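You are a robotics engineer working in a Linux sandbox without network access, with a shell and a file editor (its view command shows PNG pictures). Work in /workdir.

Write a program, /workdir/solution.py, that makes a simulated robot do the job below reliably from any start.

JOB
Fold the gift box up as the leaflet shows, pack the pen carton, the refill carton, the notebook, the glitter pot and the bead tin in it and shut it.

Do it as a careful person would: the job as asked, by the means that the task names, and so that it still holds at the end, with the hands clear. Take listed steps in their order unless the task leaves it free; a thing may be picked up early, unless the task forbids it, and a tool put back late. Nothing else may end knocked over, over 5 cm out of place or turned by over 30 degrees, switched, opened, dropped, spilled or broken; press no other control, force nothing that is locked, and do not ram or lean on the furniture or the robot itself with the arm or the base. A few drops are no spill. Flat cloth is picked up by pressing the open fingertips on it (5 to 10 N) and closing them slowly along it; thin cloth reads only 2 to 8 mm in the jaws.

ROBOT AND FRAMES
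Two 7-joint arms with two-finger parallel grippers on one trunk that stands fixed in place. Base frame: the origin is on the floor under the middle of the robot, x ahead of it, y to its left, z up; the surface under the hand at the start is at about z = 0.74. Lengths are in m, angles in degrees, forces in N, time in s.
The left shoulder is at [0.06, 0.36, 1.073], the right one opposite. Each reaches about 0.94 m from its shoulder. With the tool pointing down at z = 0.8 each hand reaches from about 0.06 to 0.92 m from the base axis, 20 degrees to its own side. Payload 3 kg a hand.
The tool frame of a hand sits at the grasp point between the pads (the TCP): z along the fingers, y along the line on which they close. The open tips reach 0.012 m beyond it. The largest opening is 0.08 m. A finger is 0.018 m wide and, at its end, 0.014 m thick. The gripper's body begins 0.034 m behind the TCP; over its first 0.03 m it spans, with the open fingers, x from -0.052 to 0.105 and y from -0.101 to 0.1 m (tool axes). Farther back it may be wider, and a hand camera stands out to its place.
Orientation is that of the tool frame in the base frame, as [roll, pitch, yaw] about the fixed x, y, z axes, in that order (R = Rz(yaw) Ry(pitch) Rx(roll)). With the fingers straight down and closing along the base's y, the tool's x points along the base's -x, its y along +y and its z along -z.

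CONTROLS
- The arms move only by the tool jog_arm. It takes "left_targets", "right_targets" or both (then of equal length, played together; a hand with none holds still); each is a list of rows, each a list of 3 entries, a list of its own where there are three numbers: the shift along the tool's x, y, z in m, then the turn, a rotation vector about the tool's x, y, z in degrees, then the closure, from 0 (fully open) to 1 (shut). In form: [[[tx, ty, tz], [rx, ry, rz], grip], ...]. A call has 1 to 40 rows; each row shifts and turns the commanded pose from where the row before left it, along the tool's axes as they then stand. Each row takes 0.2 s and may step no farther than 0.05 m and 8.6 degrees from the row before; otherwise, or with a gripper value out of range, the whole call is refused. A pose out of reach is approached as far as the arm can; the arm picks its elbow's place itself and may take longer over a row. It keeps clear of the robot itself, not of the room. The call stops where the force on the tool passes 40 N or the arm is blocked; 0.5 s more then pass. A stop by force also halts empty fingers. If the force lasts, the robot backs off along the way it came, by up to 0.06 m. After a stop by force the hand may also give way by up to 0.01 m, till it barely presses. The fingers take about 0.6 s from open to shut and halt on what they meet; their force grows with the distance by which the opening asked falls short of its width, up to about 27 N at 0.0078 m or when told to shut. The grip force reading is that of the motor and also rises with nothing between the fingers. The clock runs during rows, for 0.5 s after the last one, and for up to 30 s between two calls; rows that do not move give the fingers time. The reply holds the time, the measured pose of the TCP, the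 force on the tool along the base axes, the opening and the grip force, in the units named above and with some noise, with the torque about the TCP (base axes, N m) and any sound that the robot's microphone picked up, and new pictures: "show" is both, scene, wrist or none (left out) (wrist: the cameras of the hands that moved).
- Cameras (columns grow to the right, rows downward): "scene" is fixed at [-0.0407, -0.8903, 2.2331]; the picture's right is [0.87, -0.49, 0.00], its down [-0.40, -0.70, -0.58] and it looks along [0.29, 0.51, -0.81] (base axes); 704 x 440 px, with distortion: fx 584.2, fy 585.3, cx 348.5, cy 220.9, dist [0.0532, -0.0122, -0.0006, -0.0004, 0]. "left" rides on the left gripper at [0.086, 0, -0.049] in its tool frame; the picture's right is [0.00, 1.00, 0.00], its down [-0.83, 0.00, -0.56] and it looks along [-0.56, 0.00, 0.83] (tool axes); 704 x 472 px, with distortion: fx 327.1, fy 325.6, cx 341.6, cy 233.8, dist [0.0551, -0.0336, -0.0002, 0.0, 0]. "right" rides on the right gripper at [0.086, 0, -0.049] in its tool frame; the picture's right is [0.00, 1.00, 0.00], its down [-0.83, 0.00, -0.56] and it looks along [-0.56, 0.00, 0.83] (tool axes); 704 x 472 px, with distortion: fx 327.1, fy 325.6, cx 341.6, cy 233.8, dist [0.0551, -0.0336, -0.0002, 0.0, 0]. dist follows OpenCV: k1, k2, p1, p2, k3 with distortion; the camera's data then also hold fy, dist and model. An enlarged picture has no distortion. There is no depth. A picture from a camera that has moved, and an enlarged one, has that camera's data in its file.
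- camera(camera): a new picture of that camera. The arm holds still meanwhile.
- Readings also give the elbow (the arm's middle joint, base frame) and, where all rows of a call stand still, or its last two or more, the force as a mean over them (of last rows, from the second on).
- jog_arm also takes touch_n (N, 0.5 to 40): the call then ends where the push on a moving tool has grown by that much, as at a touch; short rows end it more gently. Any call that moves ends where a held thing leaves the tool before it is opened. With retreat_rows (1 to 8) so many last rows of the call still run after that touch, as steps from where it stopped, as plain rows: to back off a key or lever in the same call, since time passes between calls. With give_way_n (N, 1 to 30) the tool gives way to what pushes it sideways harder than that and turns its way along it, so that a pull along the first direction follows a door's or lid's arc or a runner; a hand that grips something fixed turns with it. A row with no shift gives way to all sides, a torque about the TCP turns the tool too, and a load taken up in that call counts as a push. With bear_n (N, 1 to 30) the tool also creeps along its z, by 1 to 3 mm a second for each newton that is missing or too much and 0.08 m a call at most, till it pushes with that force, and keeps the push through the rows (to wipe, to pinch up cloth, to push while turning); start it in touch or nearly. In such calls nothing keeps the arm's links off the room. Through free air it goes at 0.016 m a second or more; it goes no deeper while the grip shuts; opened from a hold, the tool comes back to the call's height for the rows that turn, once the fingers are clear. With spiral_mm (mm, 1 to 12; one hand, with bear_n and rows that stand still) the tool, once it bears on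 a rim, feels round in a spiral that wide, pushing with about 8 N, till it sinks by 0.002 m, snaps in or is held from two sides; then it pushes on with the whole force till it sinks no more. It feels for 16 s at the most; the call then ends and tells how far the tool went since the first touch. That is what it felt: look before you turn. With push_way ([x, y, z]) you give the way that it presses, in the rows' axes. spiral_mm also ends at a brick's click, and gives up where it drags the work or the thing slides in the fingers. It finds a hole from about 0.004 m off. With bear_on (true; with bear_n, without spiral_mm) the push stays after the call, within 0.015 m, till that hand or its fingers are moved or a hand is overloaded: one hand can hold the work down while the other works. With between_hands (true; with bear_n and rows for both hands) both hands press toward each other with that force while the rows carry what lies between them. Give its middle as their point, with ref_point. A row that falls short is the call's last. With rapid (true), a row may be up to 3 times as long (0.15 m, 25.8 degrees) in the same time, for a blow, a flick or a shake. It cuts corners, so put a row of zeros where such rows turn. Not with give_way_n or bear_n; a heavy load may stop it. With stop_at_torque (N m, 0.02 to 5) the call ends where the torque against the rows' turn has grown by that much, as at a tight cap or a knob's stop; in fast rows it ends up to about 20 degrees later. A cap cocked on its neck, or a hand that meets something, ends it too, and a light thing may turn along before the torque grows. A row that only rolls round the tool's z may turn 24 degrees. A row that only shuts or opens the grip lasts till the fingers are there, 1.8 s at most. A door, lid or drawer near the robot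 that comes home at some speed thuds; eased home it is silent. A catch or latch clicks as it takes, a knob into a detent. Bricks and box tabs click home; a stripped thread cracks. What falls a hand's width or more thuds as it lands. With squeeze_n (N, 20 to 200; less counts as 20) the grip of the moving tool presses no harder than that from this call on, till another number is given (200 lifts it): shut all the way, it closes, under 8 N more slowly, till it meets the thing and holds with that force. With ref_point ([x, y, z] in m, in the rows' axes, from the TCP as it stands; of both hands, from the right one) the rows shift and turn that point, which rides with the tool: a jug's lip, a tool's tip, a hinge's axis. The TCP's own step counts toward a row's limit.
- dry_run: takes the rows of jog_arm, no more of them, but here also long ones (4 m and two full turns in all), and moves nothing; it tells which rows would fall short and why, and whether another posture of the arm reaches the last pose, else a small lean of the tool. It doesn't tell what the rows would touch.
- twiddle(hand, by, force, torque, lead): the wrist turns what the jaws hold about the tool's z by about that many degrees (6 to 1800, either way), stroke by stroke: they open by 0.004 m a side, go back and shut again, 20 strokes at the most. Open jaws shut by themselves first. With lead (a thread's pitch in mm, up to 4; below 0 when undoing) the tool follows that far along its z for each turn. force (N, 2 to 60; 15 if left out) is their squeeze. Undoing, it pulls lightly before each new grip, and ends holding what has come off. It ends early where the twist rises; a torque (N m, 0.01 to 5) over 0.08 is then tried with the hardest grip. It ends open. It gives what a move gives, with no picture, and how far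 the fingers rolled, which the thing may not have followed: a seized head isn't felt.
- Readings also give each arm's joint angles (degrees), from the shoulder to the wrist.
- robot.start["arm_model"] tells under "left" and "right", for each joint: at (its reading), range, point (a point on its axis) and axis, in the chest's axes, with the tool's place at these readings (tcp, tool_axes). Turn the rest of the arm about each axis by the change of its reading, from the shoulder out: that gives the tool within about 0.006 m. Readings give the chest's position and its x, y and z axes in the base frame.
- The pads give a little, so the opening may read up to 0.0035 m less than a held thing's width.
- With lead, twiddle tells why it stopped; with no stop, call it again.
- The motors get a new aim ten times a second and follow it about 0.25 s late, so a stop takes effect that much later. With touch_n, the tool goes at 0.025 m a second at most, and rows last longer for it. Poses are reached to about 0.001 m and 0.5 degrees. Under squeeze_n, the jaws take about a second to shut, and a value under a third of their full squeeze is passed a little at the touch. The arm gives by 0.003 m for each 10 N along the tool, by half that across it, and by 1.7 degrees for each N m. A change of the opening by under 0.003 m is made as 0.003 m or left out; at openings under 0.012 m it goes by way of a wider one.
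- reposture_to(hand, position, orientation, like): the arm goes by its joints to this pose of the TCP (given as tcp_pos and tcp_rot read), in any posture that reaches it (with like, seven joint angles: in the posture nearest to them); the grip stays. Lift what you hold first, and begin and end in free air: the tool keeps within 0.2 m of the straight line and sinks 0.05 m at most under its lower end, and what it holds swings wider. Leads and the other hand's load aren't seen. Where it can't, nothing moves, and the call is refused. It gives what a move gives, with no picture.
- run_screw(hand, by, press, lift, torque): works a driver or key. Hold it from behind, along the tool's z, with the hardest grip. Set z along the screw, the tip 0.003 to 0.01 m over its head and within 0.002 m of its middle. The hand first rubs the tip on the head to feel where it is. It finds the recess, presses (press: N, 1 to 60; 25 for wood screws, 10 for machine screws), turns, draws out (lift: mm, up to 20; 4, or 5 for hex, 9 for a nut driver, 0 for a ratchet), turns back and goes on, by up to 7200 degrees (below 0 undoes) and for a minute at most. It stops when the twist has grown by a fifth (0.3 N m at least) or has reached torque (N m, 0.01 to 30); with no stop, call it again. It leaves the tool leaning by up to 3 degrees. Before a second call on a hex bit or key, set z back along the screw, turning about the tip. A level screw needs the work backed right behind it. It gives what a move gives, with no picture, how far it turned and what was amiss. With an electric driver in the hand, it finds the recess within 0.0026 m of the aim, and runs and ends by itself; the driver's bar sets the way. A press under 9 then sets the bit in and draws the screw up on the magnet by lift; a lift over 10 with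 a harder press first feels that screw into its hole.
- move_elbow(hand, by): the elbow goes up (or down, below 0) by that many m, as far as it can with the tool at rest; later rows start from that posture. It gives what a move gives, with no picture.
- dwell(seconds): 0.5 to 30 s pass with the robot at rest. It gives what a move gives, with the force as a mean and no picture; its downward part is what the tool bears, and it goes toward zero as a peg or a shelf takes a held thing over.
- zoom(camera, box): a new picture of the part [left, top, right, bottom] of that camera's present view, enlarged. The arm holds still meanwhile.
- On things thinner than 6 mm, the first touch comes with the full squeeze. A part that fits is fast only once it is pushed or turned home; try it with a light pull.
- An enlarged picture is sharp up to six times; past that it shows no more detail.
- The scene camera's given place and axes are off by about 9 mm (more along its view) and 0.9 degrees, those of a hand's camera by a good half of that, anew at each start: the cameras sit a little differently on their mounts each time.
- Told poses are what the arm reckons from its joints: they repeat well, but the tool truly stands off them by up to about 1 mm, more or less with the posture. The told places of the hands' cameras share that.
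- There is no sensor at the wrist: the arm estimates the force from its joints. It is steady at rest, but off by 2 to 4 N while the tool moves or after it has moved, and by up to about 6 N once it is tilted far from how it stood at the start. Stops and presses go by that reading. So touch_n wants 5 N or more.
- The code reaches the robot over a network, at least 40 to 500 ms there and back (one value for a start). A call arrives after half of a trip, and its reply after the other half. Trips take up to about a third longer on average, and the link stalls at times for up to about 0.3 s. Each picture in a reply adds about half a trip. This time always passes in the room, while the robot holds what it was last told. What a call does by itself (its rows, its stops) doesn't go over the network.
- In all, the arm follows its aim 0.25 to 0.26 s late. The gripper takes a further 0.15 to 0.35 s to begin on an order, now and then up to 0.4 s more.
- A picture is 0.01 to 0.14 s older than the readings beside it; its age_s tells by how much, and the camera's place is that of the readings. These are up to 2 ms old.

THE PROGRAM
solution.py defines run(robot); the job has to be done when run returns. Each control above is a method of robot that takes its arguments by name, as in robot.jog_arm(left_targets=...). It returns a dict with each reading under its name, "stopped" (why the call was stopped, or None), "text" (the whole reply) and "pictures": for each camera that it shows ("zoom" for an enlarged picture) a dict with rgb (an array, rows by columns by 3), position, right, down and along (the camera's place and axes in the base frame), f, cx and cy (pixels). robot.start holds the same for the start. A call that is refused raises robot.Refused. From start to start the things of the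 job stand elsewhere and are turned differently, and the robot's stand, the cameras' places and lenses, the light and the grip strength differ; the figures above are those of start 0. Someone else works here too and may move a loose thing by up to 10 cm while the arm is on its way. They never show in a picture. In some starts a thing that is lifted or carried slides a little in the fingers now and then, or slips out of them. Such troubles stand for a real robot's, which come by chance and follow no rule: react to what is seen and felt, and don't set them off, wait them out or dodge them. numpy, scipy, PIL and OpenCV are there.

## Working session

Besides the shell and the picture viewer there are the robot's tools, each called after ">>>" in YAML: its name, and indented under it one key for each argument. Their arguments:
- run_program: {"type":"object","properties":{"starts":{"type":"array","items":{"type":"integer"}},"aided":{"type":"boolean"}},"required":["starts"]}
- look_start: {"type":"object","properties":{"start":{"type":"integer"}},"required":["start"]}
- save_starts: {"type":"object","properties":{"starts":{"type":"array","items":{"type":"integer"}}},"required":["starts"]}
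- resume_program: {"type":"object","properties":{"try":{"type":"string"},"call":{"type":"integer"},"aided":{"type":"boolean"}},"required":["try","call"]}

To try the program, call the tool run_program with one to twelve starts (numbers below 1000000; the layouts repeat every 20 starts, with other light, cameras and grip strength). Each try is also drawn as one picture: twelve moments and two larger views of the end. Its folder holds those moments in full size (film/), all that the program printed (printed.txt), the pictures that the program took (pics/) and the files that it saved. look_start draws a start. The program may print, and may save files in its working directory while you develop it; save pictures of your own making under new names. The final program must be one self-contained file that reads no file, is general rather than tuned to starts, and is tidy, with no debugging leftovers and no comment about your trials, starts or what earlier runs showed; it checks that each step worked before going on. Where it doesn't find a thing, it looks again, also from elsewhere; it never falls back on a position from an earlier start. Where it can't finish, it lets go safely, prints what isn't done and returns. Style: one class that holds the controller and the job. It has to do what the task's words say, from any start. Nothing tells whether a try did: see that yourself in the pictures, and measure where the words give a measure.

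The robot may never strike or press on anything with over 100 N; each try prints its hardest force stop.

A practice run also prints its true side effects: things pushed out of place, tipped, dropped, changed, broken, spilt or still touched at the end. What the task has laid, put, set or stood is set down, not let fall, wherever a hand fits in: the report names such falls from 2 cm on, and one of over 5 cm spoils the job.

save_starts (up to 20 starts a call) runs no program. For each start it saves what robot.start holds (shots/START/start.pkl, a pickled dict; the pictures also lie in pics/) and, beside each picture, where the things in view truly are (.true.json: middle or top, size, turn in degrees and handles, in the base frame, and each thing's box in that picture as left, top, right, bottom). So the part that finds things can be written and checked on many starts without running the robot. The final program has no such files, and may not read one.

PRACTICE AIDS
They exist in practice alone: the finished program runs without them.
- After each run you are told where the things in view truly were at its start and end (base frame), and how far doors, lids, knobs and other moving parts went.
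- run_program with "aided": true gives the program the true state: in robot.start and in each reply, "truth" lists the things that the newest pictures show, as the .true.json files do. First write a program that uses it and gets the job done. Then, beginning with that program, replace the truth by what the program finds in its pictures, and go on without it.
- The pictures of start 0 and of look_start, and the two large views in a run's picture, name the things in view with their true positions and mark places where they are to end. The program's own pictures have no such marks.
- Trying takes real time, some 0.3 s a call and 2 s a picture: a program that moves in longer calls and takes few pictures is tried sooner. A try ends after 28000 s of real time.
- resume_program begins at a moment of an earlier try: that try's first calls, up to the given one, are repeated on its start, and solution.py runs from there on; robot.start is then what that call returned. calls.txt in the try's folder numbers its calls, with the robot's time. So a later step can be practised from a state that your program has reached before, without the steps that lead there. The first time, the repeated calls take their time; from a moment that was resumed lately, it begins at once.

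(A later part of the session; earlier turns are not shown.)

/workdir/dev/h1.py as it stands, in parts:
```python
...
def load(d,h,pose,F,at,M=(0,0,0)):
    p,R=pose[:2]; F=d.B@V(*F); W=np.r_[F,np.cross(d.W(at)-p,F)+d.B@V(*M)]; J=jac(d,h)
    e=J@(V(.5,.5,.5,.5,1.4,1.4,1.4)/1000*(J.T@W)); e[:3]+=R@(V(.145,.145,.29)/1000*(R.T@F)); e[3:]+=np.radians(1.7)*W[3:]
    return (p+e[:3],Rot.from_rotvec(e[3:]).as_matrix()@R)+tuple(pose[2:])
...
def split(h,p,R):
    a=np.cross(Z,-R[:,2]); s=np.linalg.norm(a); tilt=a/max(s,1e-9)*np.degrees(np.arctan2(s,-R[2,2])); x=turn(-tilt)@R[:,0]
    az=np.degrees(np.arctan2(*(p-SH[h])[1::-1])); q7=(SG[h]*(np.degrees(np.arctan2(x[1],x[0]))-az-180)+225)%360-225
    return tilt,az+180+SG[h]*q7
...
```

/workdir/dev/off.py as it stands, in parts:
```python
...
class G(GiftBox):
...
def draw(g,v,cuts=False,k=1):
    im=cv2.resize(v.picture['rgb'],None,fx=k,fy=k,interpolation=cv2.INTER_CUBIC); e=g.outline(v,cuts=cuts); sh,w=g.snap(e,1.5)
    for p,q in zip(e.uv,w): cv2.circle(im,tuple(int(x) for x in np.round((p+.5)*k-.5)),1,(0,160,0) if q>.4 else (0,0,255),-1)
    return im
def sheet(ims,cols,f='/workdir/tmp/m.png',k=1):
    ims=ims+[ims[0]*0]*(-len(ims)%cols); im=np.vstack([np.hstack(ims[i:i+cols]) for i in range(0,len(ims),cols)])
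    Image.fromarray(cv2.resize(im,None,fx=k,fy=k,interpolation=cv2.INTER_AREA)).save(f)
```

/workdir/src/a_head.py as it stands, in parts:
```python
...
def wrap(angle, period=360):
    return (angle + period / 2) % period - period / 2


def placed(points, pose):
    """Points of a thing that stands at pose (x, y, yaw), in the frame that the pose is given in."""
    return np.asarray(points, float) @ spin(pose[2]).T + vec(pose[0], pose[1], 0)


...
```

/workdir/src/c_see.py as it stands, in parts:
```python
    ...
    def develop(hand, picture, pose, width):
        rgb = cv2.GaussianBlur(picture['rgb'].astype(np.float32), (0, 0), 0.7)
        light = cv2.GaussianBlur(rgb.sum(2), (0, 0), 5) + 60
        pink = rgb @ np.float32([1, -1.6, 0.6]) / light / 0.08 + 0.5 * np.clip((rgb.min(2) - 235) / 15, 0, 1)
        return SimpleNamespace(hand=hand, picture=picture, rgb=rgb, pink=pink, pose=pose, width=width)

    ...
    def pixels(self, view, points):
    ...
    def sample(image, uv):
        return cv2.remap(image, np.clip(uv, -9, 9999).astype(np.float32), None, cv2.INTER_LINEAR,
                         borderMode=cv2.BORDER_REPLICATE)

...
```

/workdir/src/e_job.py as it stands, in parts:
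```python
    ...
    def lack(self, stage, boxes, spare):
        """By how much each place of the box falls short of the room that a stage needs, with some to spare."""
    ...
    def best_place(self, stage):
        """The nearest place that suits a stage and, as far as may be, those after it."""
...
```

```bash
        self.move('left', [on_wall(52), on_wall(58, 105), on_wall(85, 160)], 60)
        way = [self.astride(a, 2, gap) for a, gap in ((58, 8), (62, 6), (66, 4), (70, 2), (73, 0.3))]
        self.move('right', [self.on_lid(90, 54, 82, 34, 2)] + way, 40)
        self.move('left', [self.on_flap(73, flap, 30, off=10)], 80)
        self.move('left', [self.on_flap(73, a, 30, min((a - flap) / 5, 3)) for a in np.linspace(flap, 101, 7)], 20)
        folds = (75, 77, 79, 81)
        self.move('left', [self.on_flap(a, 101, 30 - (a - 73) * 2.2, 3) for a in folds], 20,
                  other_way=[self.astride(a, 3) for a in folds])
        self.move('left', [self.on_flap(81, 101, 12, off=8), on_wall(85, 160)], 50)
        self.move('right', [self.astride(a, 5) for a in (84, 87, 88)], 10)
        self.wait(4)
        self.move('right', [self.astride(88, gap=6, above=6)], 30)
        self.move('right', [self.shifted('right', 80 * UP)])
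        self.angle.update({'back wall': 89, 'flap': 88})
        self.rest('left')
        self.rest('right')
        self.wait(5)
        self.measure(lid=(40, 100))
        if self.angle['lid'] + self.angle['back wall'] < 176:
            raise Failed('the lid does not stay down')

    # ---------------------------------------------------------------- the job

    def back_off(self):
        """Lift both hands clear of the work."""
        self.held = None
        for hand in HANDS:
            self.move(hand, [self.shifted(hand, UP * max(20, 120 - self.aim[hand].position[2]))], 80)
            self.settle(hand)

    def steps(self):
        return [('find the card', self.survey),
                *((f'fold the {SIDE[sx]} side', partial(self.fold_side, sx)) for sx in (-1, 1)),
                *((f'fold the {END[sy]} ears', partial(self.fold_ears, sy)) for sy in (-1, 1)),
                ('fold the front wall', self.roll_front),
                *((f'fold the {SIDE[sx]} wing', partial(self.fold_wing, sx)) for sx in (1, -1)),
                ('fold the flap', self.fold_flap), ('raise the lid', self.raise_lid),
                *((f'pack the {name}', partial(self.pack, name)) for name in ITEMS),
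                ('shut the lid', self.shut)]

    def attempt(self, task, step):
        for _ in range(3):
            try:
                step()
                return True
            except Failed as failure:
                print(f'{task}: {failure}')
                self.back_off()
        return False

    def run(self):
        steps = self.steps()
        while steps and self.attempt(*steps[0]):
            steps.pop(0)
        self.back_off()
        print('Not done: ' + ', '.join(task for task, _ in steps) if steps else 'The box is folded, packed and shut.')


def run(robot):
    GiftBox(robot).run()
EOF
cat > src/f_pack.py <<'EOF'

    # ---------------------------------------------------------------- packing

    def pack(self, name):
        pass
EOF
cat > dev/wrap.py <<'EOF'

# ================================================================ development wrapper
import pickle, base64, json, time, traceback
np.set_printoptions(precision=1, suppress=True, linewidth=200)
TN = {n: 'gift box ' + n.replace('near', 'right').replace('far', 'left').replace('wing', 'lid wing').replace('flap', 'lid flap') for n in PANELS}
SHORT = {n: ''.join(w[0] for w in n.split()) if ' ' in n else n for n in PANELS}; SHORT.update({'far wing': 'fwing', 'near wing': 'nwing'})
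class Stop(Exception): pass
class Dev(GiftBox):
    def __init__(s, robot):
        if 'arm_model' not in robot.start: robot.start['arm_model'] = STATE['model']
        super().__init__(robot); s.n = 0; s.T = {}; s.fresh = {}; s.log = []; s.states = {}; s.lines = []; s.t0 = time.time()
    def say(s, *a, loud=False, **k):
        t = ' '.join(str(x) for x in a); s.lines.append(t)
        if loud or VERBOSE: print(t)
    def call(s, c, **a):
        s.n += 1; r = super().call(c, **a)
        for x in r.get('truth') or []: s.T[x['name']] = x; s.fresh[x['name']] = s.n
        if r['stopped'] or 'out of reach' in r['text'] or 'heard' in r['text']:
            s.say('  !', s.n, [l[:170] for l in r['text'].split('\n') if any(k in l for k in ('out of reach', 'heard', 'stopped'))][:2], loud='click' not in r['text'])
        if c == 'jog_arm':
            e = r.get('left_elbow') or s.now['left_elbow']
            if e[1] > 0.45: s.say('  elbow', s.n, e, np.round(s.now['left_joint angles']))
        return r
    def view(s, hand):
        v = super().view(hand); v.n = s.n; return v
    def tbox(s):
        b = s.T.get('gift box'); return None if b is None else vec(b['centre'][0] * 1000, b['centre'][1] * 1000, wrap(b['yaw'] + 180))
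    def tang(s): return {n: s.T[TN[n]]['now'] for n in PANELS if TN[n] in s.T and s.n - s.fresh[TN[n]] < 2}
    def locate(s, views, hinges=()):
        rec = dict(n=s.n, views=[(v.n, v.hand, v.pose, v.width) for v in views], box0=s.box, angle0=s.pre or dict(s.angle), hinges=list(hinges), ranges=s.ranges, mount=dict(s.mount), held=s.held)
        d = super().locate(views, hinges); t = s.tbox(); ta = s.tang(); c, sh = s.agreement(views)
        rec.update(box=s.box, angle=dict(s.angle), tbox=t, tang=ta); s.log.append(rec)
        err = '' if t is None else (s.box - t) @ spin(t[2])
        off = {SHORT[n]: (round(float(s.angle[n])), round(a)) for n, a in ta.items() if n in hinges or abs(a - s.angle[n]) > 5}
        bad = t is not None and (np.abs(err).max() > 2.6 or any(abs(ta[n] - s.angle[n]) > 6 for n in hinges if n in ta))
        s.say('  look', s.n, 'd%.1f' % d, err, '%d %.2f' % (c, sh), off or '', {SHORT[n]: round(float(s.angle[n])) for n in hinges if n not in ta} or '', loud=bad and LOUD)
        if TRUTH:
            s.angle.update(ta)
            if np.abs(err).max() > 2.6: s.box = t
        return d
    pre = ranges = None
    def measure(s, **r):
        s.pre, s.ranges = dict(s.angle), r
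        try: super().measure(**r)
        finally: s.pre = s.ranges = None
    def find_room(s, views):
        sc = super().find_room(views); t = s.tbox()
        s.say('  room', np.array(sc) * 100, 'box', s.box, '' if t is None else s.box - t, 'edge', s.table_edge, 'board', s.board, 'leaf', s.leaflet, 'foot', round((s.leaflet - s.box)[:2] @ along(s.leaflet[2])), np.array([s.agreement([v])[1] for v in views]) * 10, loud=LOUD)
    def make_room(s, stage):
        a = s.box; l = s.lack(stage, a[None], 0); super().make_room(stage); s.say('  place', stage, a, l, '->', s.box, s.lack(stage, s.box[None], 0))
    def attempt(s, task, step):
        s.states[task] = (s.n, pickle.dumps({k: ({h: tuple(p) for h, p in v.items()} if k == 'aim' else v) for k, v in s.__dict__.items() if k not in ('robot', 'now', 'n', 'T', 'fresh', 'log', 'states', 'lines', 't0')}))
        if task == LAST: raise Stop
        s.say(task, s.n, round(s.now['time_s']), 'rt', round(time.time() - s.t0))
        if TRIES == 1:
            try: step(); return True
            except Failed as f: s.say('FAILED', task, s.n, f, loud=True); raise Stop
        return super().attempt(task, step)
    def steps(s):
        st = super().steps(); return st[[t for t, _ in st].index(FIRST):] if FIRST else st
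def run(robot):
    d = Dev(robot)
    if STATE:
        d.__dict__.update(pickle.loads(STATE['state'])); d.aim = {h: Pose(*p) for h, p in d.aim.items()}; d.n = STATE['n']
    try: (MAIN or Dev.run)(d)
    except Stop: pass
    except Exception: d.say(traceback.format_exc()[-900:], loud=True)
    d.say('end', d.n, round(d.now['time_s']), 'rt', round(time.time() - d.t0), loud=True)
    pickle.dump(dict(log=d.log, states=d.states, model=robot.start['arm_model'], T=d.T), open('dev.pkl', 'wb')); open('log.txt', 'w').write('\n'.join(d.lines) + '\n')
EOF
cat > dev/mk.py <<'EOF'
"""mk.py final | mk.py [k=v ...] [from=run:task] [main=file]"""
import sys,glob,pickle
src=''.join(open(f).read() for f in sorted(glob.glob('/workdir/src/*.py')))
if sys.argv[1:]!=['final']:
    o=dict(VERBOSE=0,LOUD=1,TRUTH=0,TRIES=3,FIRST=None,LAST=None,STATE=None); extra='MAIN=None\n'
    for a in sys.argv[1:]:
        k,v=a.split('=',1)
        if k=='from':
            r,t=v.split(':'); D=pickle.load(open(glob.glob(f'/workdir/runs/{r}/dev.pkl')[0],'rb')); t=[x for x in D['states'] if t in x][0]
            n,st=D['states'][t]; o.update(FIRST=t,STATE=dict(n=n,state=st,model=D['model'])); print('resume',r,'call',n,t)
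        elif k=='main': extra=open(v).read()
        else: o[k.upper()]=int(v) if v.isdigit() else v
    src+=open('/workdir/dev/wrap.py').read()+''.join(f'{k}={v!r}\n' for k,v in o.items())+extra
open('/workdir/solution.py','w').write(src); compile(src,'s','exec')
EOF
python3 - <<'EOF'
s=open('/workdir/dev/off.py').read()
a=s.index("src=open"); b=s.index("exec(src)")
s=s[:a]+"""import os,pickle
src=''.join(open(f).read() for f in sorted(glob.glob('/workdir/src/*.py')))+'''
class G(GiftBox):
    def __init__(s): s.mount={h:np.zeros(6) for h in HANDS}; s.angle={n:0. for n in PANELS}; s.held=None
'''
"""+s[b:]
open('/workdir/dev/off.py','w').write(s)
EOF
python3 tmp/t3.py; head -12 runs/085_start20/calls.txt | cut -c1-150; ls runs/085_start20/pics | head -30; ls runs/084_start8/pics | head; head -3 runs/084_start8/calls.txt | cut -c1-200;  tail -2 runs/084_start8/calls.txt | cut -c1-200
```

```text
20 box err in box [ 0.84 -1.04 -0.28] [1.   1.   0.98 1.   0.99 1.   1.   0.99 0.99 1.   0.97]
   [0.84 0.74 0.71] edge 318.0 board [ 2. -2.] 0.0 leaf [790. -78.  -5.] [  1.65 -17.33] 0.0 5.4
   1.86 [ 1.6 -4.9] 0 | 1.92 [ 1.4 -3.9] 0 | 1.77 [ 1.6 -4.1] 0 | 1.94 [ 1.  -4.2]  | 1.47 [ 0.5 -3.2]  | 3.1
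21 box err in box [ 0.72  0.45 -0.56] [1.   1.   1.   0.99 0.98 0.98 0.99 0.98 0.96 0.98 1.  ]
   [0.88 0.76 0.61] edge 218.0 board [ 0. -1.] -1.0 leaf [ 620. -208.   -3.] [ 3.42 -0.87] 0.0 4.9
   1.85 [ 0.4 -1.6] 0 | 1.80 [ 1.4 -0.6] 0 | 1.86 [ 0.9 -1.4] 0 | 1.48 [ 1.  -2.2]  | 1.48 [ 1.5 -1.2]  | 3.0
24 box err in box [-1.36  0.7   0.22] [1.   1.   1.   0.99 0.98 0.99 0.99 0.98 0.98 0.99 1.  ]
   [0.94 0.75 0.87] edge 266.0 board [-1. -2.] -1.0 leaf [722. -32. -13.] [2.88 0.97] 0.0 4.8
   1.78 [-0.6 -0.6] 0 | 1.84 [-0.6 -0.6] 0 | 1.64 [-0.6 -0.4] 0 | 1.80 [-1.5  0.2]  | 1.48 [-0.8  0.2]  | 3.1
29 box err in box [-0.59  0.06  0.55] [0.98 1.   0.99 0.99 0.99 0.98 1.   0.98 1.   0.98 1.  ]
   [0.86 0.65 0.88] edge 316.0 board [0. 0.] 0.0 leaf [744.  -8.  18.] [ 4.45 -0.09] 1.0 4.9
   1.73 [0.4 0.1] 0 | 1.87 [ 0.1 -0.1] 0 | 1.83 [ 0.1 -0.6] 0 | 1.97 [ 0.5 -1. ]  | 1.46 [ 1.  -0.5]  | 2.8
31 box err in box [ 0.35  0.8  -0.19] [1.   1.   1.   0.99 0.99 1.   1.   0.98 0.99 0.99 0.97]
   [0.9  0.77 0.91] edge 418.0 board [1. 2.] 1.0 leaf [788. -36.  -6.] [884.5 -36. ] -6.0 4.8
   1.81 [0.4 1.4] 0 | 1.26 [0.9 2.4] 0 | 1.81 [-0.4  1.6] 0 | 1.09 [0.  0.2]  | 1.44 [-0.5  0.8]  | 2.9
33 box err in box [ 0.89 -0.72  0.3 ] [1.   0.99 0.99 1.   1.   1.   1.   0.98 0.98 0.97 1.  ]
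   [0.81 0.83 0.94] edge 418.0 board [ 0. -2.] 0.0 leaf [876. -12.   0.] [972.5 -12. ] 0.0 5.2
   1.93 [ 1.4 -1.4] 0 | 1.57 [ 0.9 -1.4] 0 | 1.84 [ 1.4 -0.6] 0 | 1.95 [ 0.8 -1.5]  | 1.46 [ 1.8 -2. ]  | 3.3
34 box err in box [-0.49 -0.13 -0.1 ] [0.99 1.   0.98 0.99 1.   1.   1.   1.   0.99 0.99 1.  ]
   [0.8  0.76 0.94] edge 414.0 board [-6.  1.] 0.0 leaf [878. -88. -14.] [974.5 -88. ] -14.0 5.6
   1.87 [-0.9 -0.6] 0 | 1.75 [-0.9 -0.6] 0 | 1.77 [-0.6  1.1] 0 | 1.96 [-1.5  0.5]  | 1.35 [-2.2  0. ]  | 3.2
35 box err in box [-0.85  0.64 -0.19] [0.89 1.   0.99 1.   0.98 1.   0.99 0.99 0.99 0.98 1.  ]
   [0.93 0.75 0.8 ] edge 266.0 board [-2. -1.] -1.0 leaf [ 604. -232.    5.] [ 2.63 -5.84] 0.0 5.6
   1.93 [-0.9  0.1] 0 | 1.80 [-1.4  0.6] 0 | 1.85 [-0.9  1.6] 0 | 1.94 [-0.8 -0.2]  | 1.39 [-2.  0.]  | 3.4
39 box err in box [-0.22  0.86 -0.25] [0.   0.   1.   1.   0.99 0.99 0.99 0.98 1.   0.98 0.89]
   [0.98 0.79 0.84] edge 218.0 board [1. 0.] 0.0 leaf [ 606. -300.    6.] [ 0.66 -3.  ] 0.0 5.6
   1.52 [1.4 2.9] 1 | 1.92 [1.6 2.4] 0 | 1.51 [0.6 2.9] 0 | 1.91 [0.2 1.8]  | 1.38 [-0.2  2. ]  | 3.2
1 2.3 s jog_arm
2 5.0 s jog_arm
3 7.9 s jog_arm
4 8.0 s camera
5 11.2 s jog_arm
6 11.2 s camera
7 14.4 s jog_arm
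8 14.5 s camera
9 18.3 s jog_arm
10 21.5 s jog_arm
11 21.6 s camera
12 24.8 s jog_arm
000_left.json
000_left.png
000_right.json
000_right.png
000_scene.json
000_scene.png
001_left.json
001_left.png
001_right.json
001_right.png
005_right.json
005_right.png
007_right.json
007_right.png
010_right.json
010_right.png
014_left.json
014_left.png
016_left.json
016_left.png
019_left.json
019_left.png
021_left.json
021_left.png
326_left.json
326_left.png
327_scene.json
327_scene.png
328_right.json
328_right.png
332_right.json
332_right.png
332_scene.json
332_scene.png
1 0.1 s camera
2 3.1 s jog_arm
3 6.8 s jog_arm
290 578.4 s camera
291 578.6 s zoom
```

```bash
cd /workdir; sed -i "s/views=\[(v.n, v.hand, v.pose, v.width) for v in views\]/views=[(v.picture['position'], v.hand, v.pose, v.width) for v in views]/" dev/wrap.py
cat > tmp/t4.py <<'EOF'
exec(open('dev/off.py').read())
R={20:(318,[790,-78,-5]),21:(218,[620,-208,-3]),24:(266,[722,-32,-13]),29:(316,[744,-8,18]),31:(418,[788,-36,-6]),33:(418,[876,-12,0]),34:(414,[878,-88,-14]),35:(266,[604,-232,5]),39:(218,[606,-300,6])}
for s,(e,l) in R.items():
    T=json.load(open(f'runs/085_start{s}/truth.json')); b=T['gift box']; o=T['order board']; g=G(); g.box=vec(b['centre'][0]*1000,b['centre'][1]*1000,wrap(b['yaw']+180))
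    g.board=vec(o['centre'][0]*1000,o['centre'][1]*1000,o['yaw']+90); g.table_edge=e; g.leaflet=vec(*l); print(s,g.box,end=' ')
    for st in ROOM:
        goal=g.best_place(st); h,t=g.lack(st,np.array([g.box,goal]),0)
        if h>=t+3: g.box=goal; print('|',st,'%.0f->%.0f'%(h,t),goal,end=' ')
        elif h>0: print('|',st,'stay %.0f'%h,end=' ')
    print()
EOF
python3 tmp/t4.py; python3 dev/mk.py tries=1 verbose=1
```

```text
20 [ 577. -106.  -32.] | tray 29->0 [ 537. -116.  -10.] 
21 [ 478. -153.    0.] | tray 92->9 [418.   47.   -7.5] | far wing 35->0 [468.  207.  -12.5] 
24 [ 477. -219.   20.] | tray 114->0 [ 407.  -359.     2.5] | far wing 194->0 [ 407.  -179.    -2.5] | near wing 52->0 [ 487. -119.    0.] 
29 [523. -38.  21.] | tray 48->0 [503.  -78.   -2.5] 
31 [559. -73.  11.] | tray 21->0 [549.  -73.   -2.5] | near wing 22->0 [599.  -13.   -2.5] 
33 [584. -45. -32.] | tray 6->0 [604. -55. -10.] | near wing 4->0 [594.  -25.   -2.5] 
34 [ 666. -146.   -9.] | tray 27->0 [ 536.  -106.    -2.5] | near wing 31->0 [586.  -26.   -2.5] 
35 [ 410. -128.   12.] | tray 67->7 [ 410. -328.    5.] | far wing 153->0 [ 420.  -178.    -2.5] | near wing 39->0 [ 460.  -138.     2.5] | lid 42->0 [ 400.  -138.    -2.5] 
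39 [ 360. -163.    6.] | tray 88->0 [ 400. -363.    5.] | far wing 193->0 [ 410.  -183.    -2.5] | near wing 46->0 [ 460.  -133.     2.5] | lid 52->0 [ 400.  -163.    -2.5] 
```

>>> run_program:
  starts: [8]
  aided: true

```text
start 8: the program ran to its end; ended at 302 s after 168 calls; force stops 1, the hardest at 47 N; side effects: gift box is still touched; gift box inner is still touched; picture: runs/086_start8/film.png
truly, at the start (base frame, m): gift box middle [0.529, -0.111, 0.741], turned 164.0 degrees; pen carton middle [0.477, 0.421, 0.768], turned -24.0 degrees; gift box inside top [0.529, -0.113, 0.743], turned 164.0 degrees; refill carton middle [0.446, 0.372, 0.766], turned -22.0 degrees; notebook middle [0.376, 0.3, 0.766], turned -18.0 degrees; glitter pot middle [0.472, 0.288, 0.767], turned -22.0 degrees; bead tin middle [0.443, 0.219, 0.767], turned -22.0 degrees; order board middle [0.437, 0.324, 0.749], turned -22.0 degrees; gift box front wall middle [0.563, 0.005, 0.741], turned to -0.0 degrees (shut 90.0, open 0.0); gift box wall top middle [0.571, 0.031, 0.741], turned to -0.0 degrees (shut 90.0, open 0.0); gift box inner wall middle [0.579, 0.057, 0.741], turned to 0.0 degrees (shut 90.0, open 0.0); gift box left front ear middle [0.675, -0.026, 0.741], turned to -0.0 degrees (shut 90.0, open 0.0); gift box right front ear middle [0.453, 0.039, 0.741], turned to -0.0 degrees (shut 90.0, open 0.0); gift box leaflet middle [0.829, -0.057, 0.873], turned -102.0 degrees; gift box left side middle [0.64, -0.144, 0.741], turned to 0.0 degrees (shut 90.0, open 0.0); gift box right side middle [0.418, -0.078, 0.741], turned to 0.0 degrees (shut 90.0, open 0.0)
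truly, at the end (base frame, m): gift box middle [0.483, -0.099, 0.741], turned 171.0 degrees; pen carton middle [0.477, 0.421, 0.768], turned -24.0 degrees; gift box inside top [0.483, -0.101, 0.743], turned 171.0 degrees; refill carton middle [0.446, 0.372, 0.766], turned -22.0 degrees; notebook middle [0.376, 0.3, 0.766], turned -18.0 degrees; bead tin middle [0.443, 0.219, 0.767], turned -22.0 degrees; gift box inner wall middle [0.495, -0.021, 0.788], turned to 17.7 degrees (shut 90.0, open 0.0); gift box wall top middle [0.499, 0.006, 0.789], turned to 90.5 degrees (shut 90.0, open 0.0); gift box front wall middle [0.498, 0.003, 0.765], turned to 74.2 degrees (shut 90.0, open 0.0); gift box back wall middle [0.465, -0.219, 0.742], turned to 0.1 degrees (shut 90.0, open 0.0); gift box right back ear middle [0.405, -0.182, 0.765], turned to 89.5 degrees (shut 90.0, open 0.0); gift box right front ear middle [0.435, 0.003, 0.766], turned to 88.7 degrees (shut 90.0, open 0.0); gift box left back ear middle [0.533, -0.202, 0.765], turned to 88.3 degrees (shut 90.0, open 0.0); gift box left front ear middle [0.558, -0.016, 0.766], turned to 88.7 degrees (shut 90.0, open 0.0); gift box right side middle [0.392, -0.086, 0.766], turned to 89.9 degrees (shut 90.0, open 0.0); gift box left side middle [0.573, -0.113, 0.766], turned to 89.9 degrees (shut 90.0, open 0.0)
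truly, parts that move: gift box front wall turns from 90 (shut) to 0 (open) degrees: -0 at the start, -0 to 85.3 on the way, 74.2 at the end; gift box wall top turns from 90 (shut) to 0 (open) degrees: -0 at the start, -0 to 90.5 on the way, 90.5 at the end; gift box inner wall turns from 90 (shut) to 0 (open) degrees: 0 at the start, 0 to 19.5 on the way, 17.7 at the end; gift box left front ear turns from 90 (shut) to 0 (open) degrees: -0 at the start, -26.9 to 153.3 on the way, 88.7 at the end; gift box right front ear turns from 90 (shut) to 0 (open) degrees: -0 at the start, -26.5 to 154.6 on the way, 88.7 at the end; gift box left side turns from 90 (shut) to 0 (open) degrees: 0 at the start, 0 to 145.9 on the way, 89.9 at the end; gift box right side turns from 90 (shut) to 0 (open) degrees: 0 at the start, 0 to 145.7 on the way, 89.9 at the end; gift box back wall turns from 90 (shut) to 0 (open) degrees: -0 at the start, -0.1 to 0.4 on the way, 0.1 at the end
find the card 0 0 rt 0
  room [96.6 79.1 89. ] box [ 528.6 -111.6  -16.2] [-0.4 -0.6 -0.2] edge 268.0 board [434. 322.  68.] leaf [740. -30. -12.] foot 190 [ 9.9 10.   9.7  9.9 10.  10.   9.9  9.9]
fold the near side 19 44 rt 86
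  look 22 d0.8 [ 0.5 -0.5 -0.3] 243 0.84  
  look 28 d0.5 [ 0.6 -0.3 -0.2] 45 0.90  
  look 37 d4.1 [0.4 3.  0. ] 117 0.85 {'ns': (12, 12)} 
  look 41 d1.2 [-0.3  2.1  0.1] 114 0.88  
  look 50 d1.8 [-1.6  1.1  0.3] 60 0.43 {'ns': (87, 85), 'nfe': (0, -11), 'nbe': (0, -11)} 
fold the far side 53 98 rt 279
  look 57 d2.6 [-0.4 -1.   0.1] 382 0.90 {'nfe': (0, -11)} 
  look 65 d1.5 [-0.2 -0.6  0.6] 326 0.86 {'nfe': (0, -11), 'nbe': (0, -11)} 
  place tray [ 528.8 -110.4  -16.7] [15.] -> [487.8 -99.6  -7.4] [0.]
  look 68 d1.1 [-0.6 -1.4  0.7] 163 0.81 {'nfe': (0, -11)} 
  look 74 d1.6 [ 0.2 -0.2  0.5] 41 0.91 {'nfe': (0, -11)} 
  look 83 d3.5 [ 0.2 -0.4 -0.2] 77 0.92 {'nfe': (0, -11), 'fs': (12, 12)} 
  look 87 d0.7 [ 0.8 -1.2 -0.1] 75 0.91 {'nfe': (0, -11)} 
  look 96 d3.3 [-0.7 -1.2  0.4] 62 0.76 {'nfe': (0, -11), 'fs': (83, 84), 'ffe': (0, -11), 'fbe': (0, -11)} 
fold the back ears 99 171 rt 517
  look 102 d3.1 [-1.3 -0.5  1. ] 113 0.69 {'nfe': (0, -11), 'ffe': (0, -11)} 
  look 116 d1.9 [ 0.1 -0.5  0.7] 102 0.56 {'ns': (87, 77), 'nfe': (0, -11), 'fs': (83, 78), 'ffe': (0, -11)} {'nbe': 96, 'fbe': 90}
fold the front ears 118 212 rt 663
  look 121 d0.4 [ 0.3 -0.2 -0.3] 113 0.53 {'ns': (87, 77), 'nfe': (0, -11), 'nbe': (96, 90), 'fs': (83, 78)} 
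  look 137 d2.3 [-1.1 -0.5 -0.8] 118 0.56 {'nfe': (80, 79), 'nbe': (96, 90)} {'ffe': 78}
fold the front wall 137 250 rt 808
  look 141 d0.9 [-0.4 -0.6 -0.6] 179 0.79 {'nbe': (96, 90)} 
  look 147 d1.4 [ 0.2  0.1 -0.3] 43 0.93 {'nbe': (96, 90)} 
  look 156 d1.1 [ 0.9  0.7 -0.2] 53 0.95 {'fw': (21, 20), 'nbe': (96, 90)} 
  look 162 d4.8 [-3.4  2.6 -0.4] 51 0.75 {'fw': (48, 46), 'ns': (87, 80), 'nbe': (96, 90)} 
  ! 168 ['stopped in row 5 (left hand): the force on the tool passed its limit at 47 N (the readings are from after the stop); the commanded pose is now the measured one']
FAILED fold the front wall 168 stopped in row 5 (left hand): the force on the tool passed its limit at 47 N (the readings are from after the stop); the commanded pose is now the measured one
end 168 302 rt 1011
```

```bash
cd /workdir; for d in runs/084_start8 runs/085_* runs/086_start8; do echo $d $(stat -c %y $d/solution.py | cut -c12-19) $(stat -c %y $d/pics/000_scene.png 2>/dev/null| cut -c12-19) $(stat -c %y $d/printed.txt | cut -c12-19) $(tail -1 $d/calls.txt); done; cat runs/086_start8/calls.txt | awk '{printf "%s:%s%s ", $1,$2,substr($4,1,1)}'; nproc
```

```text
runs/084_start8 21:34:46 21:49:17 291 578.6 s zoom
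runs/085_start20 22:08:58 00:00:00 22:08:59 17 34.1 s jog_arm
runs/085_start21 22:08:56 00:00:00 22:08:57 17 35.5 s jog_arm
runs/085_start24 22:09:49 00:00:00 22:09:50 17 37.2 s jog_arm
runs/085_start29 22:09:51 00:00:00 22:09:51 17 38.8 s jog_arm
runs/085_start31 22:08:57 00:00:00 22:10:35 17 39.5 s jog_arm
runs/085_start33 22:08:56 00:00:00 22:08:57 17 35.6 s jog_arm
runs/085_start34 22:09:52 00:00:00 22:11:28 17 42.8 s jog_arm
runs/085_start35 22:09:50 00:00:00 22:09:51 17 37.3 s jog_arm
runs/085_start39 22:10:39 00:00:00 22:11:56 17 35.6 s jog_arm
runs/086_start8 22:41:49 00:00:00 22:58:41 168 302.0 s jog_arm
1:2.3j 2:2.5c 3:2.7c 4:7.6j 5:10.7j 6:10.8c 7:14.2j 8:14.3c 9:17.7j 10:17.8c 11:21.8j 12:24.6j 13:24.8c 14:28.5j 15:28.7c 16:32.4j 17:32.6c 18:34.9j 19:43.9j 20:46.4j 21:46.5c 22:46.8c 23:48.0j 24:49.9j 25:50.8j 26:53.7j 27:53.8c 28:54.1c 29:55.1j 30:56.8j 31:58.6j 32:61.0j 33:62.5j 34:65.2j 35:67.6j 36:67.8c 37:68.0c 38:69.7j 39:71.5j 40:71.7c 41:71.9c 42:73.1j 43:75.0j 44:75.9j 45:77.7j 46:83.6j 47:89.3d 48:91.7j 49:91.8c 50:92.0c 51:94.4j 52:95.8j 53:97.9j 54:99.5j 55:101.2j 56:101.3c 57:101.6c 58:104.6j 59:106.5j 60:108.2j 61:110.7j 62:112.9j 63:114.8j 64:115.0c 65:115.2c 66:117.9j 67:118.0c 68:118.2c 69:119.5j 70:121.6j 71:122.5j 72:125.3j 73:125.5c 74:125.7c 75:126.8j 76:128.2j 77:130.1j 78:132.6j 79:134.1j 80:136.7j 81:139.2j 82:139.3c 83:139.6c 84:141.5j 85:143.3j 86:143.4c 87:143.7c 88:144.9j 89:147.1j 90:148.2j 91:150.2j 92:156.5j 93:162.1d 94:164.5j 95:164.6c 96:164.9c 97:167.2j 98:168.9j 99:170.9j 100:173.4j 101:173.5c 102:173.8c 103:175.0j 104:176.6j 105:177.5j 106:179.9j 107:184.2j 108:188.8d 109:191.7j 110:194.1j 111:198.4j 112:203.0d 113:205.9j 114:207.5j 115:207.7c 116:207.9c 117:209.8j 118:212.0j 119:214.4j 120:214.6c 121:214.8c 122:216.5j 123:218.2j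 124:219.0j 125:221.5j 126:225.8j 127:228.6j 128:231.1j 129:235.3j 130:238.1j 131:240.2j 132:242.6j 133:245.1j 134:247.5j 135:249.6j 136:249.7c 137:249.9c 138:251.7j 139:253.1j 140:253.3c 141:253.5c 142:254.7j 143:256.6j 144:257.4j 145:261.7j 146:261.8c 147:262.0c 148:263.0j 149:264.5j 150:266.3j 151:268.8j 152:270.4j 153:274.6j 154:277.5j 155:277.6c 156:277.9c 157:280.2j 158:283.1j 159:287.8d 160:290.0j 161:290.1c 162:290.3c 163:292.2j 164:293.9j 165:296.6j 166:298.8j 167:300.3j 168:302.0j 2
```

View /workdir/runs/086_start8/film.png

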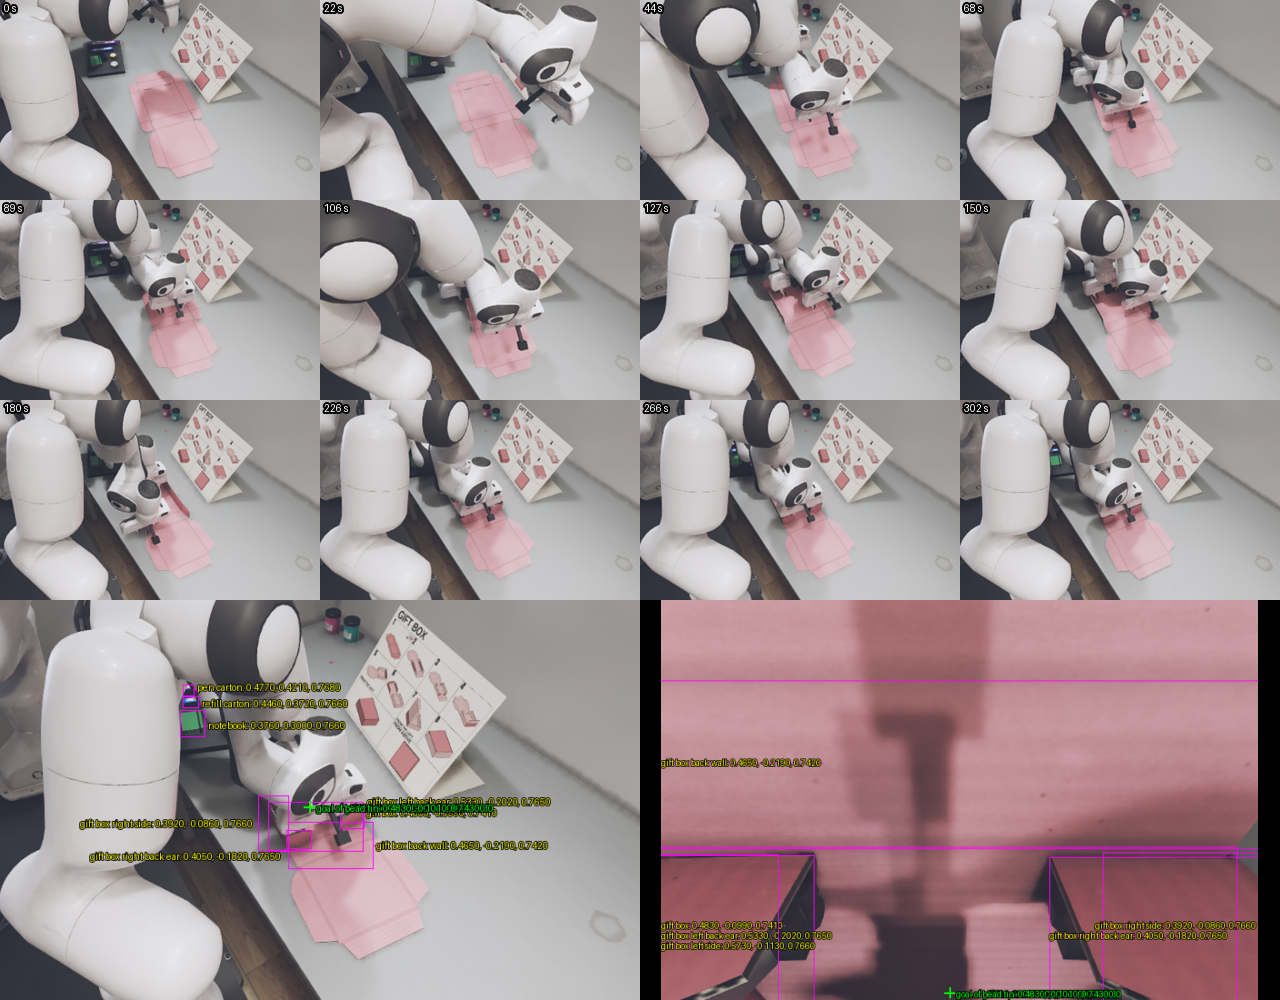

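```bash
cd /workdir; cat >> dev/off.py <<'EOF'
def load(run):
    d=glob.glob(f'/workdir/runs/{run}')[0]; D=pickle.load(open(d+'/dev.pkl','rb'))
    P=[(f,json.load(open(f))) for f in sorted(glob.glob(d+'/pics/*.json')) if 'true' not in f and ('left' in f or 'right' in f)]
    i=0
    for r in D['log']:
        r['files']=[]
        for pos,hand,pose,w in r['views']:
            j=[k for k in range(i,len(P)) if hand in P[k][0].split('/')[-1] and np.abs(np.subtract(P[k][1]['position'],pos)).max()<2e-5]
            j=j[0]; r['files'].append(P[j][0]); i=j+1
    return D
def views(r):
    out=[]
    for f,(pos,hand,pose,w) in zip(r['files'],r['views']):
        k=json.load(open(f)); k['rgb']=np.array(Image.open(f.replace('.json','.png')).convert('RGB')); out.append(G.develop(hand,k,pose,w))
    return out
def at_rec(r,after=False):
    g=G(); g.mount=dict(r['mount']); g.held=r['held']; g.box=r['box' if after else 'box0'].copy(); g.angle=dict(r['angle' if after else 'angle0']); return g
def show(run,ns,k=0.62,cuts=False,cols=4):
    D=load(run); ims=[]
    for r in D['log']:
        if r['n'] in ns:
            for v in views(r):
                im=draw(at_rec(r,True),v,cuts); cv2.putText(im,str(r['n'])+v.hand[0],(5,25),0,.9,(255,255,0),2); ims.append(im)
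    sheet(ims,cols,k=k)
EOF
python3 -c "
exec(open('dev/off.py').read())
show('086_start8',(37,50,116,137,156,162),0.56)"
```

```text
(no output)
```

View /workdir/tmp/m.png

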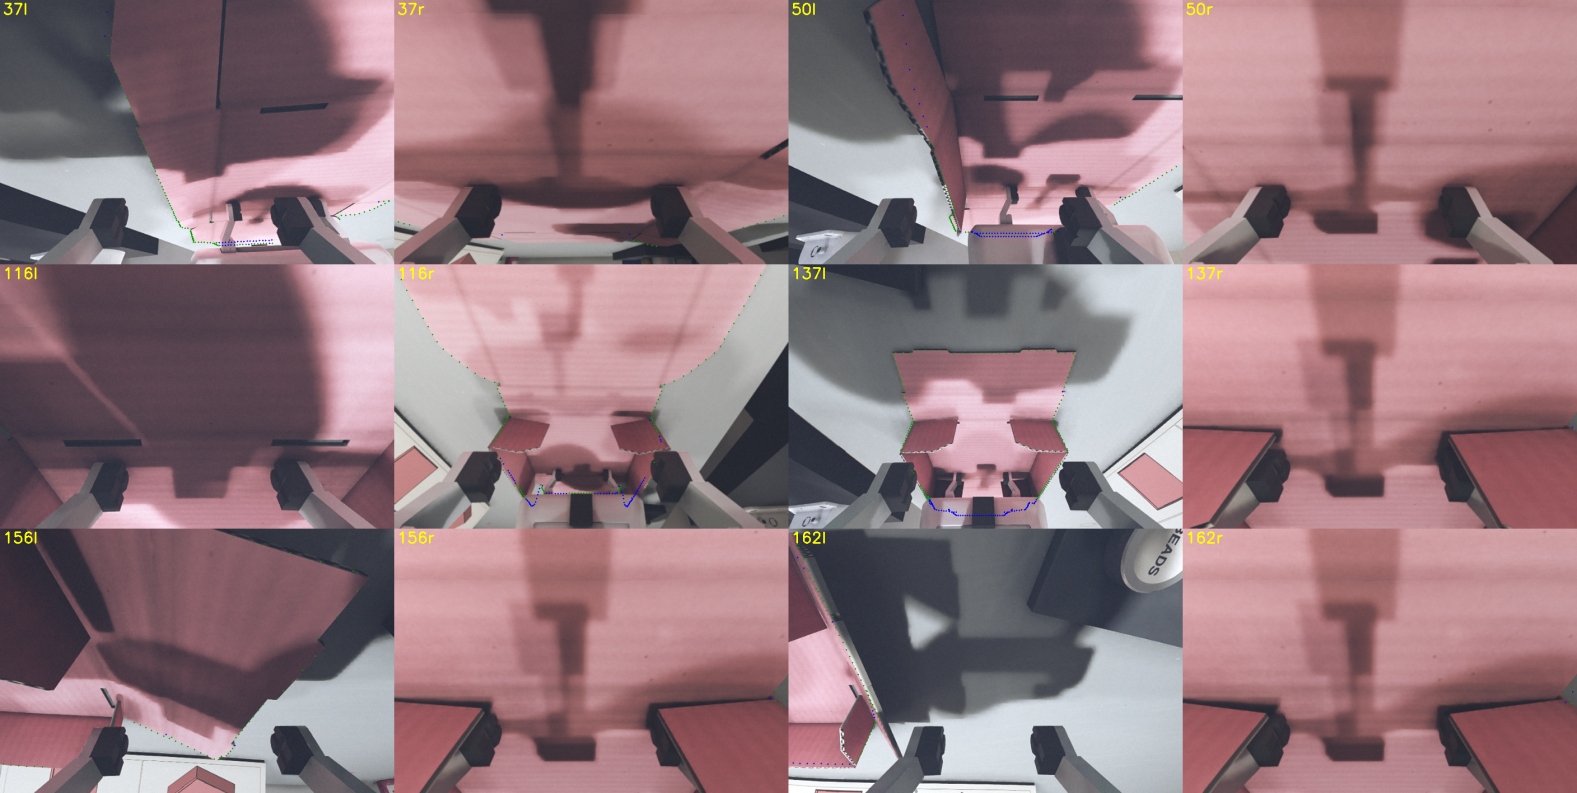

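```bash
cd /workdir; cat > tmp/t5.py <<'EOF'
exec(open('dev/off.py').read())
D=load('086_start8'); ims=[]
for r in D['log']:
    if r['n'] in (22,57,65,102,137):
        g=at_rec(r,True); v=views(r)[0]
        X,Y=np.meshgrid(np.arange(-80,80,.125),np.arange(100,80,-.125)); P=placed(np.stack([X,Y,X*0+2.9],-1),g.box); uv=g.pixels(v,P)
        im=g.sample(v.rgb,uv); pk=g.sample(v.pink,uv); im=np.uint8(np.clip(im*1.3,0,255))
        for x in range(-80,80,10): cv2.line(im,((x+80)*8,0),((x+80)*8,12),(255,255,0)); cv2.putText(im,str(x),((x+80)*8,25),0,.4,(255,255,0))
        for y in range(80,100,5): cv2.line(im,(620,(100-y)*8),(660,(100-y)*8),(255,255,0)); cv2.putText(im,str(y),(662,(100-y)*8),0,.4,(255,255,0))
        ims.append(im)
        for sx in(-1,1):
            m=(pk<0.5*(np.median(pk)+0.15))&(X*sx>20)&(X*sx<75)&(Y<96)&(Y>84); 
            if m.sum()>500: print(r['n'],sx,np.percentile(X[m],[1,99]),np.percentile(Y[m],[2,98]),np.median(pk),pk[m].min())
sheet(ims,1)
EOF
python3 tmp/t5.py
```

```text
22 -1 [-66.88 -33.12] [88.5  91.75] 0.77639914 0.22048263
22 1 [33.12 67.25] [87.62 92.5 ] 0.77639914 0.17819372
57 -1 [-65.5 -32.5] [89.   92.25] 0.694359 0.2330053
57 1 [35.12 67.5 ] [90.   92.12] 0.694359 0.32884008
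65 -1 [-66.62 -33.  ] [88.5 92. ] 0.76215327 0.24203362
65 1 [33.75 67.38] [88.75 92.38] 0.76215327 0.23709477
102 -1 [-65.25 -29.75] [88.25 92.62] 1.0544486 0.07233711
102 1 [34.88 70.12] [87.88 92.  ] 1.0544486 -0.0875739
137 -1 [-34.25 -31.38] [88.38 92.5 ] 1.3101208 0.4631944
137 1 [32.62 37.  ] [88.62 93.  ] 1.3101208 0.40566173
```

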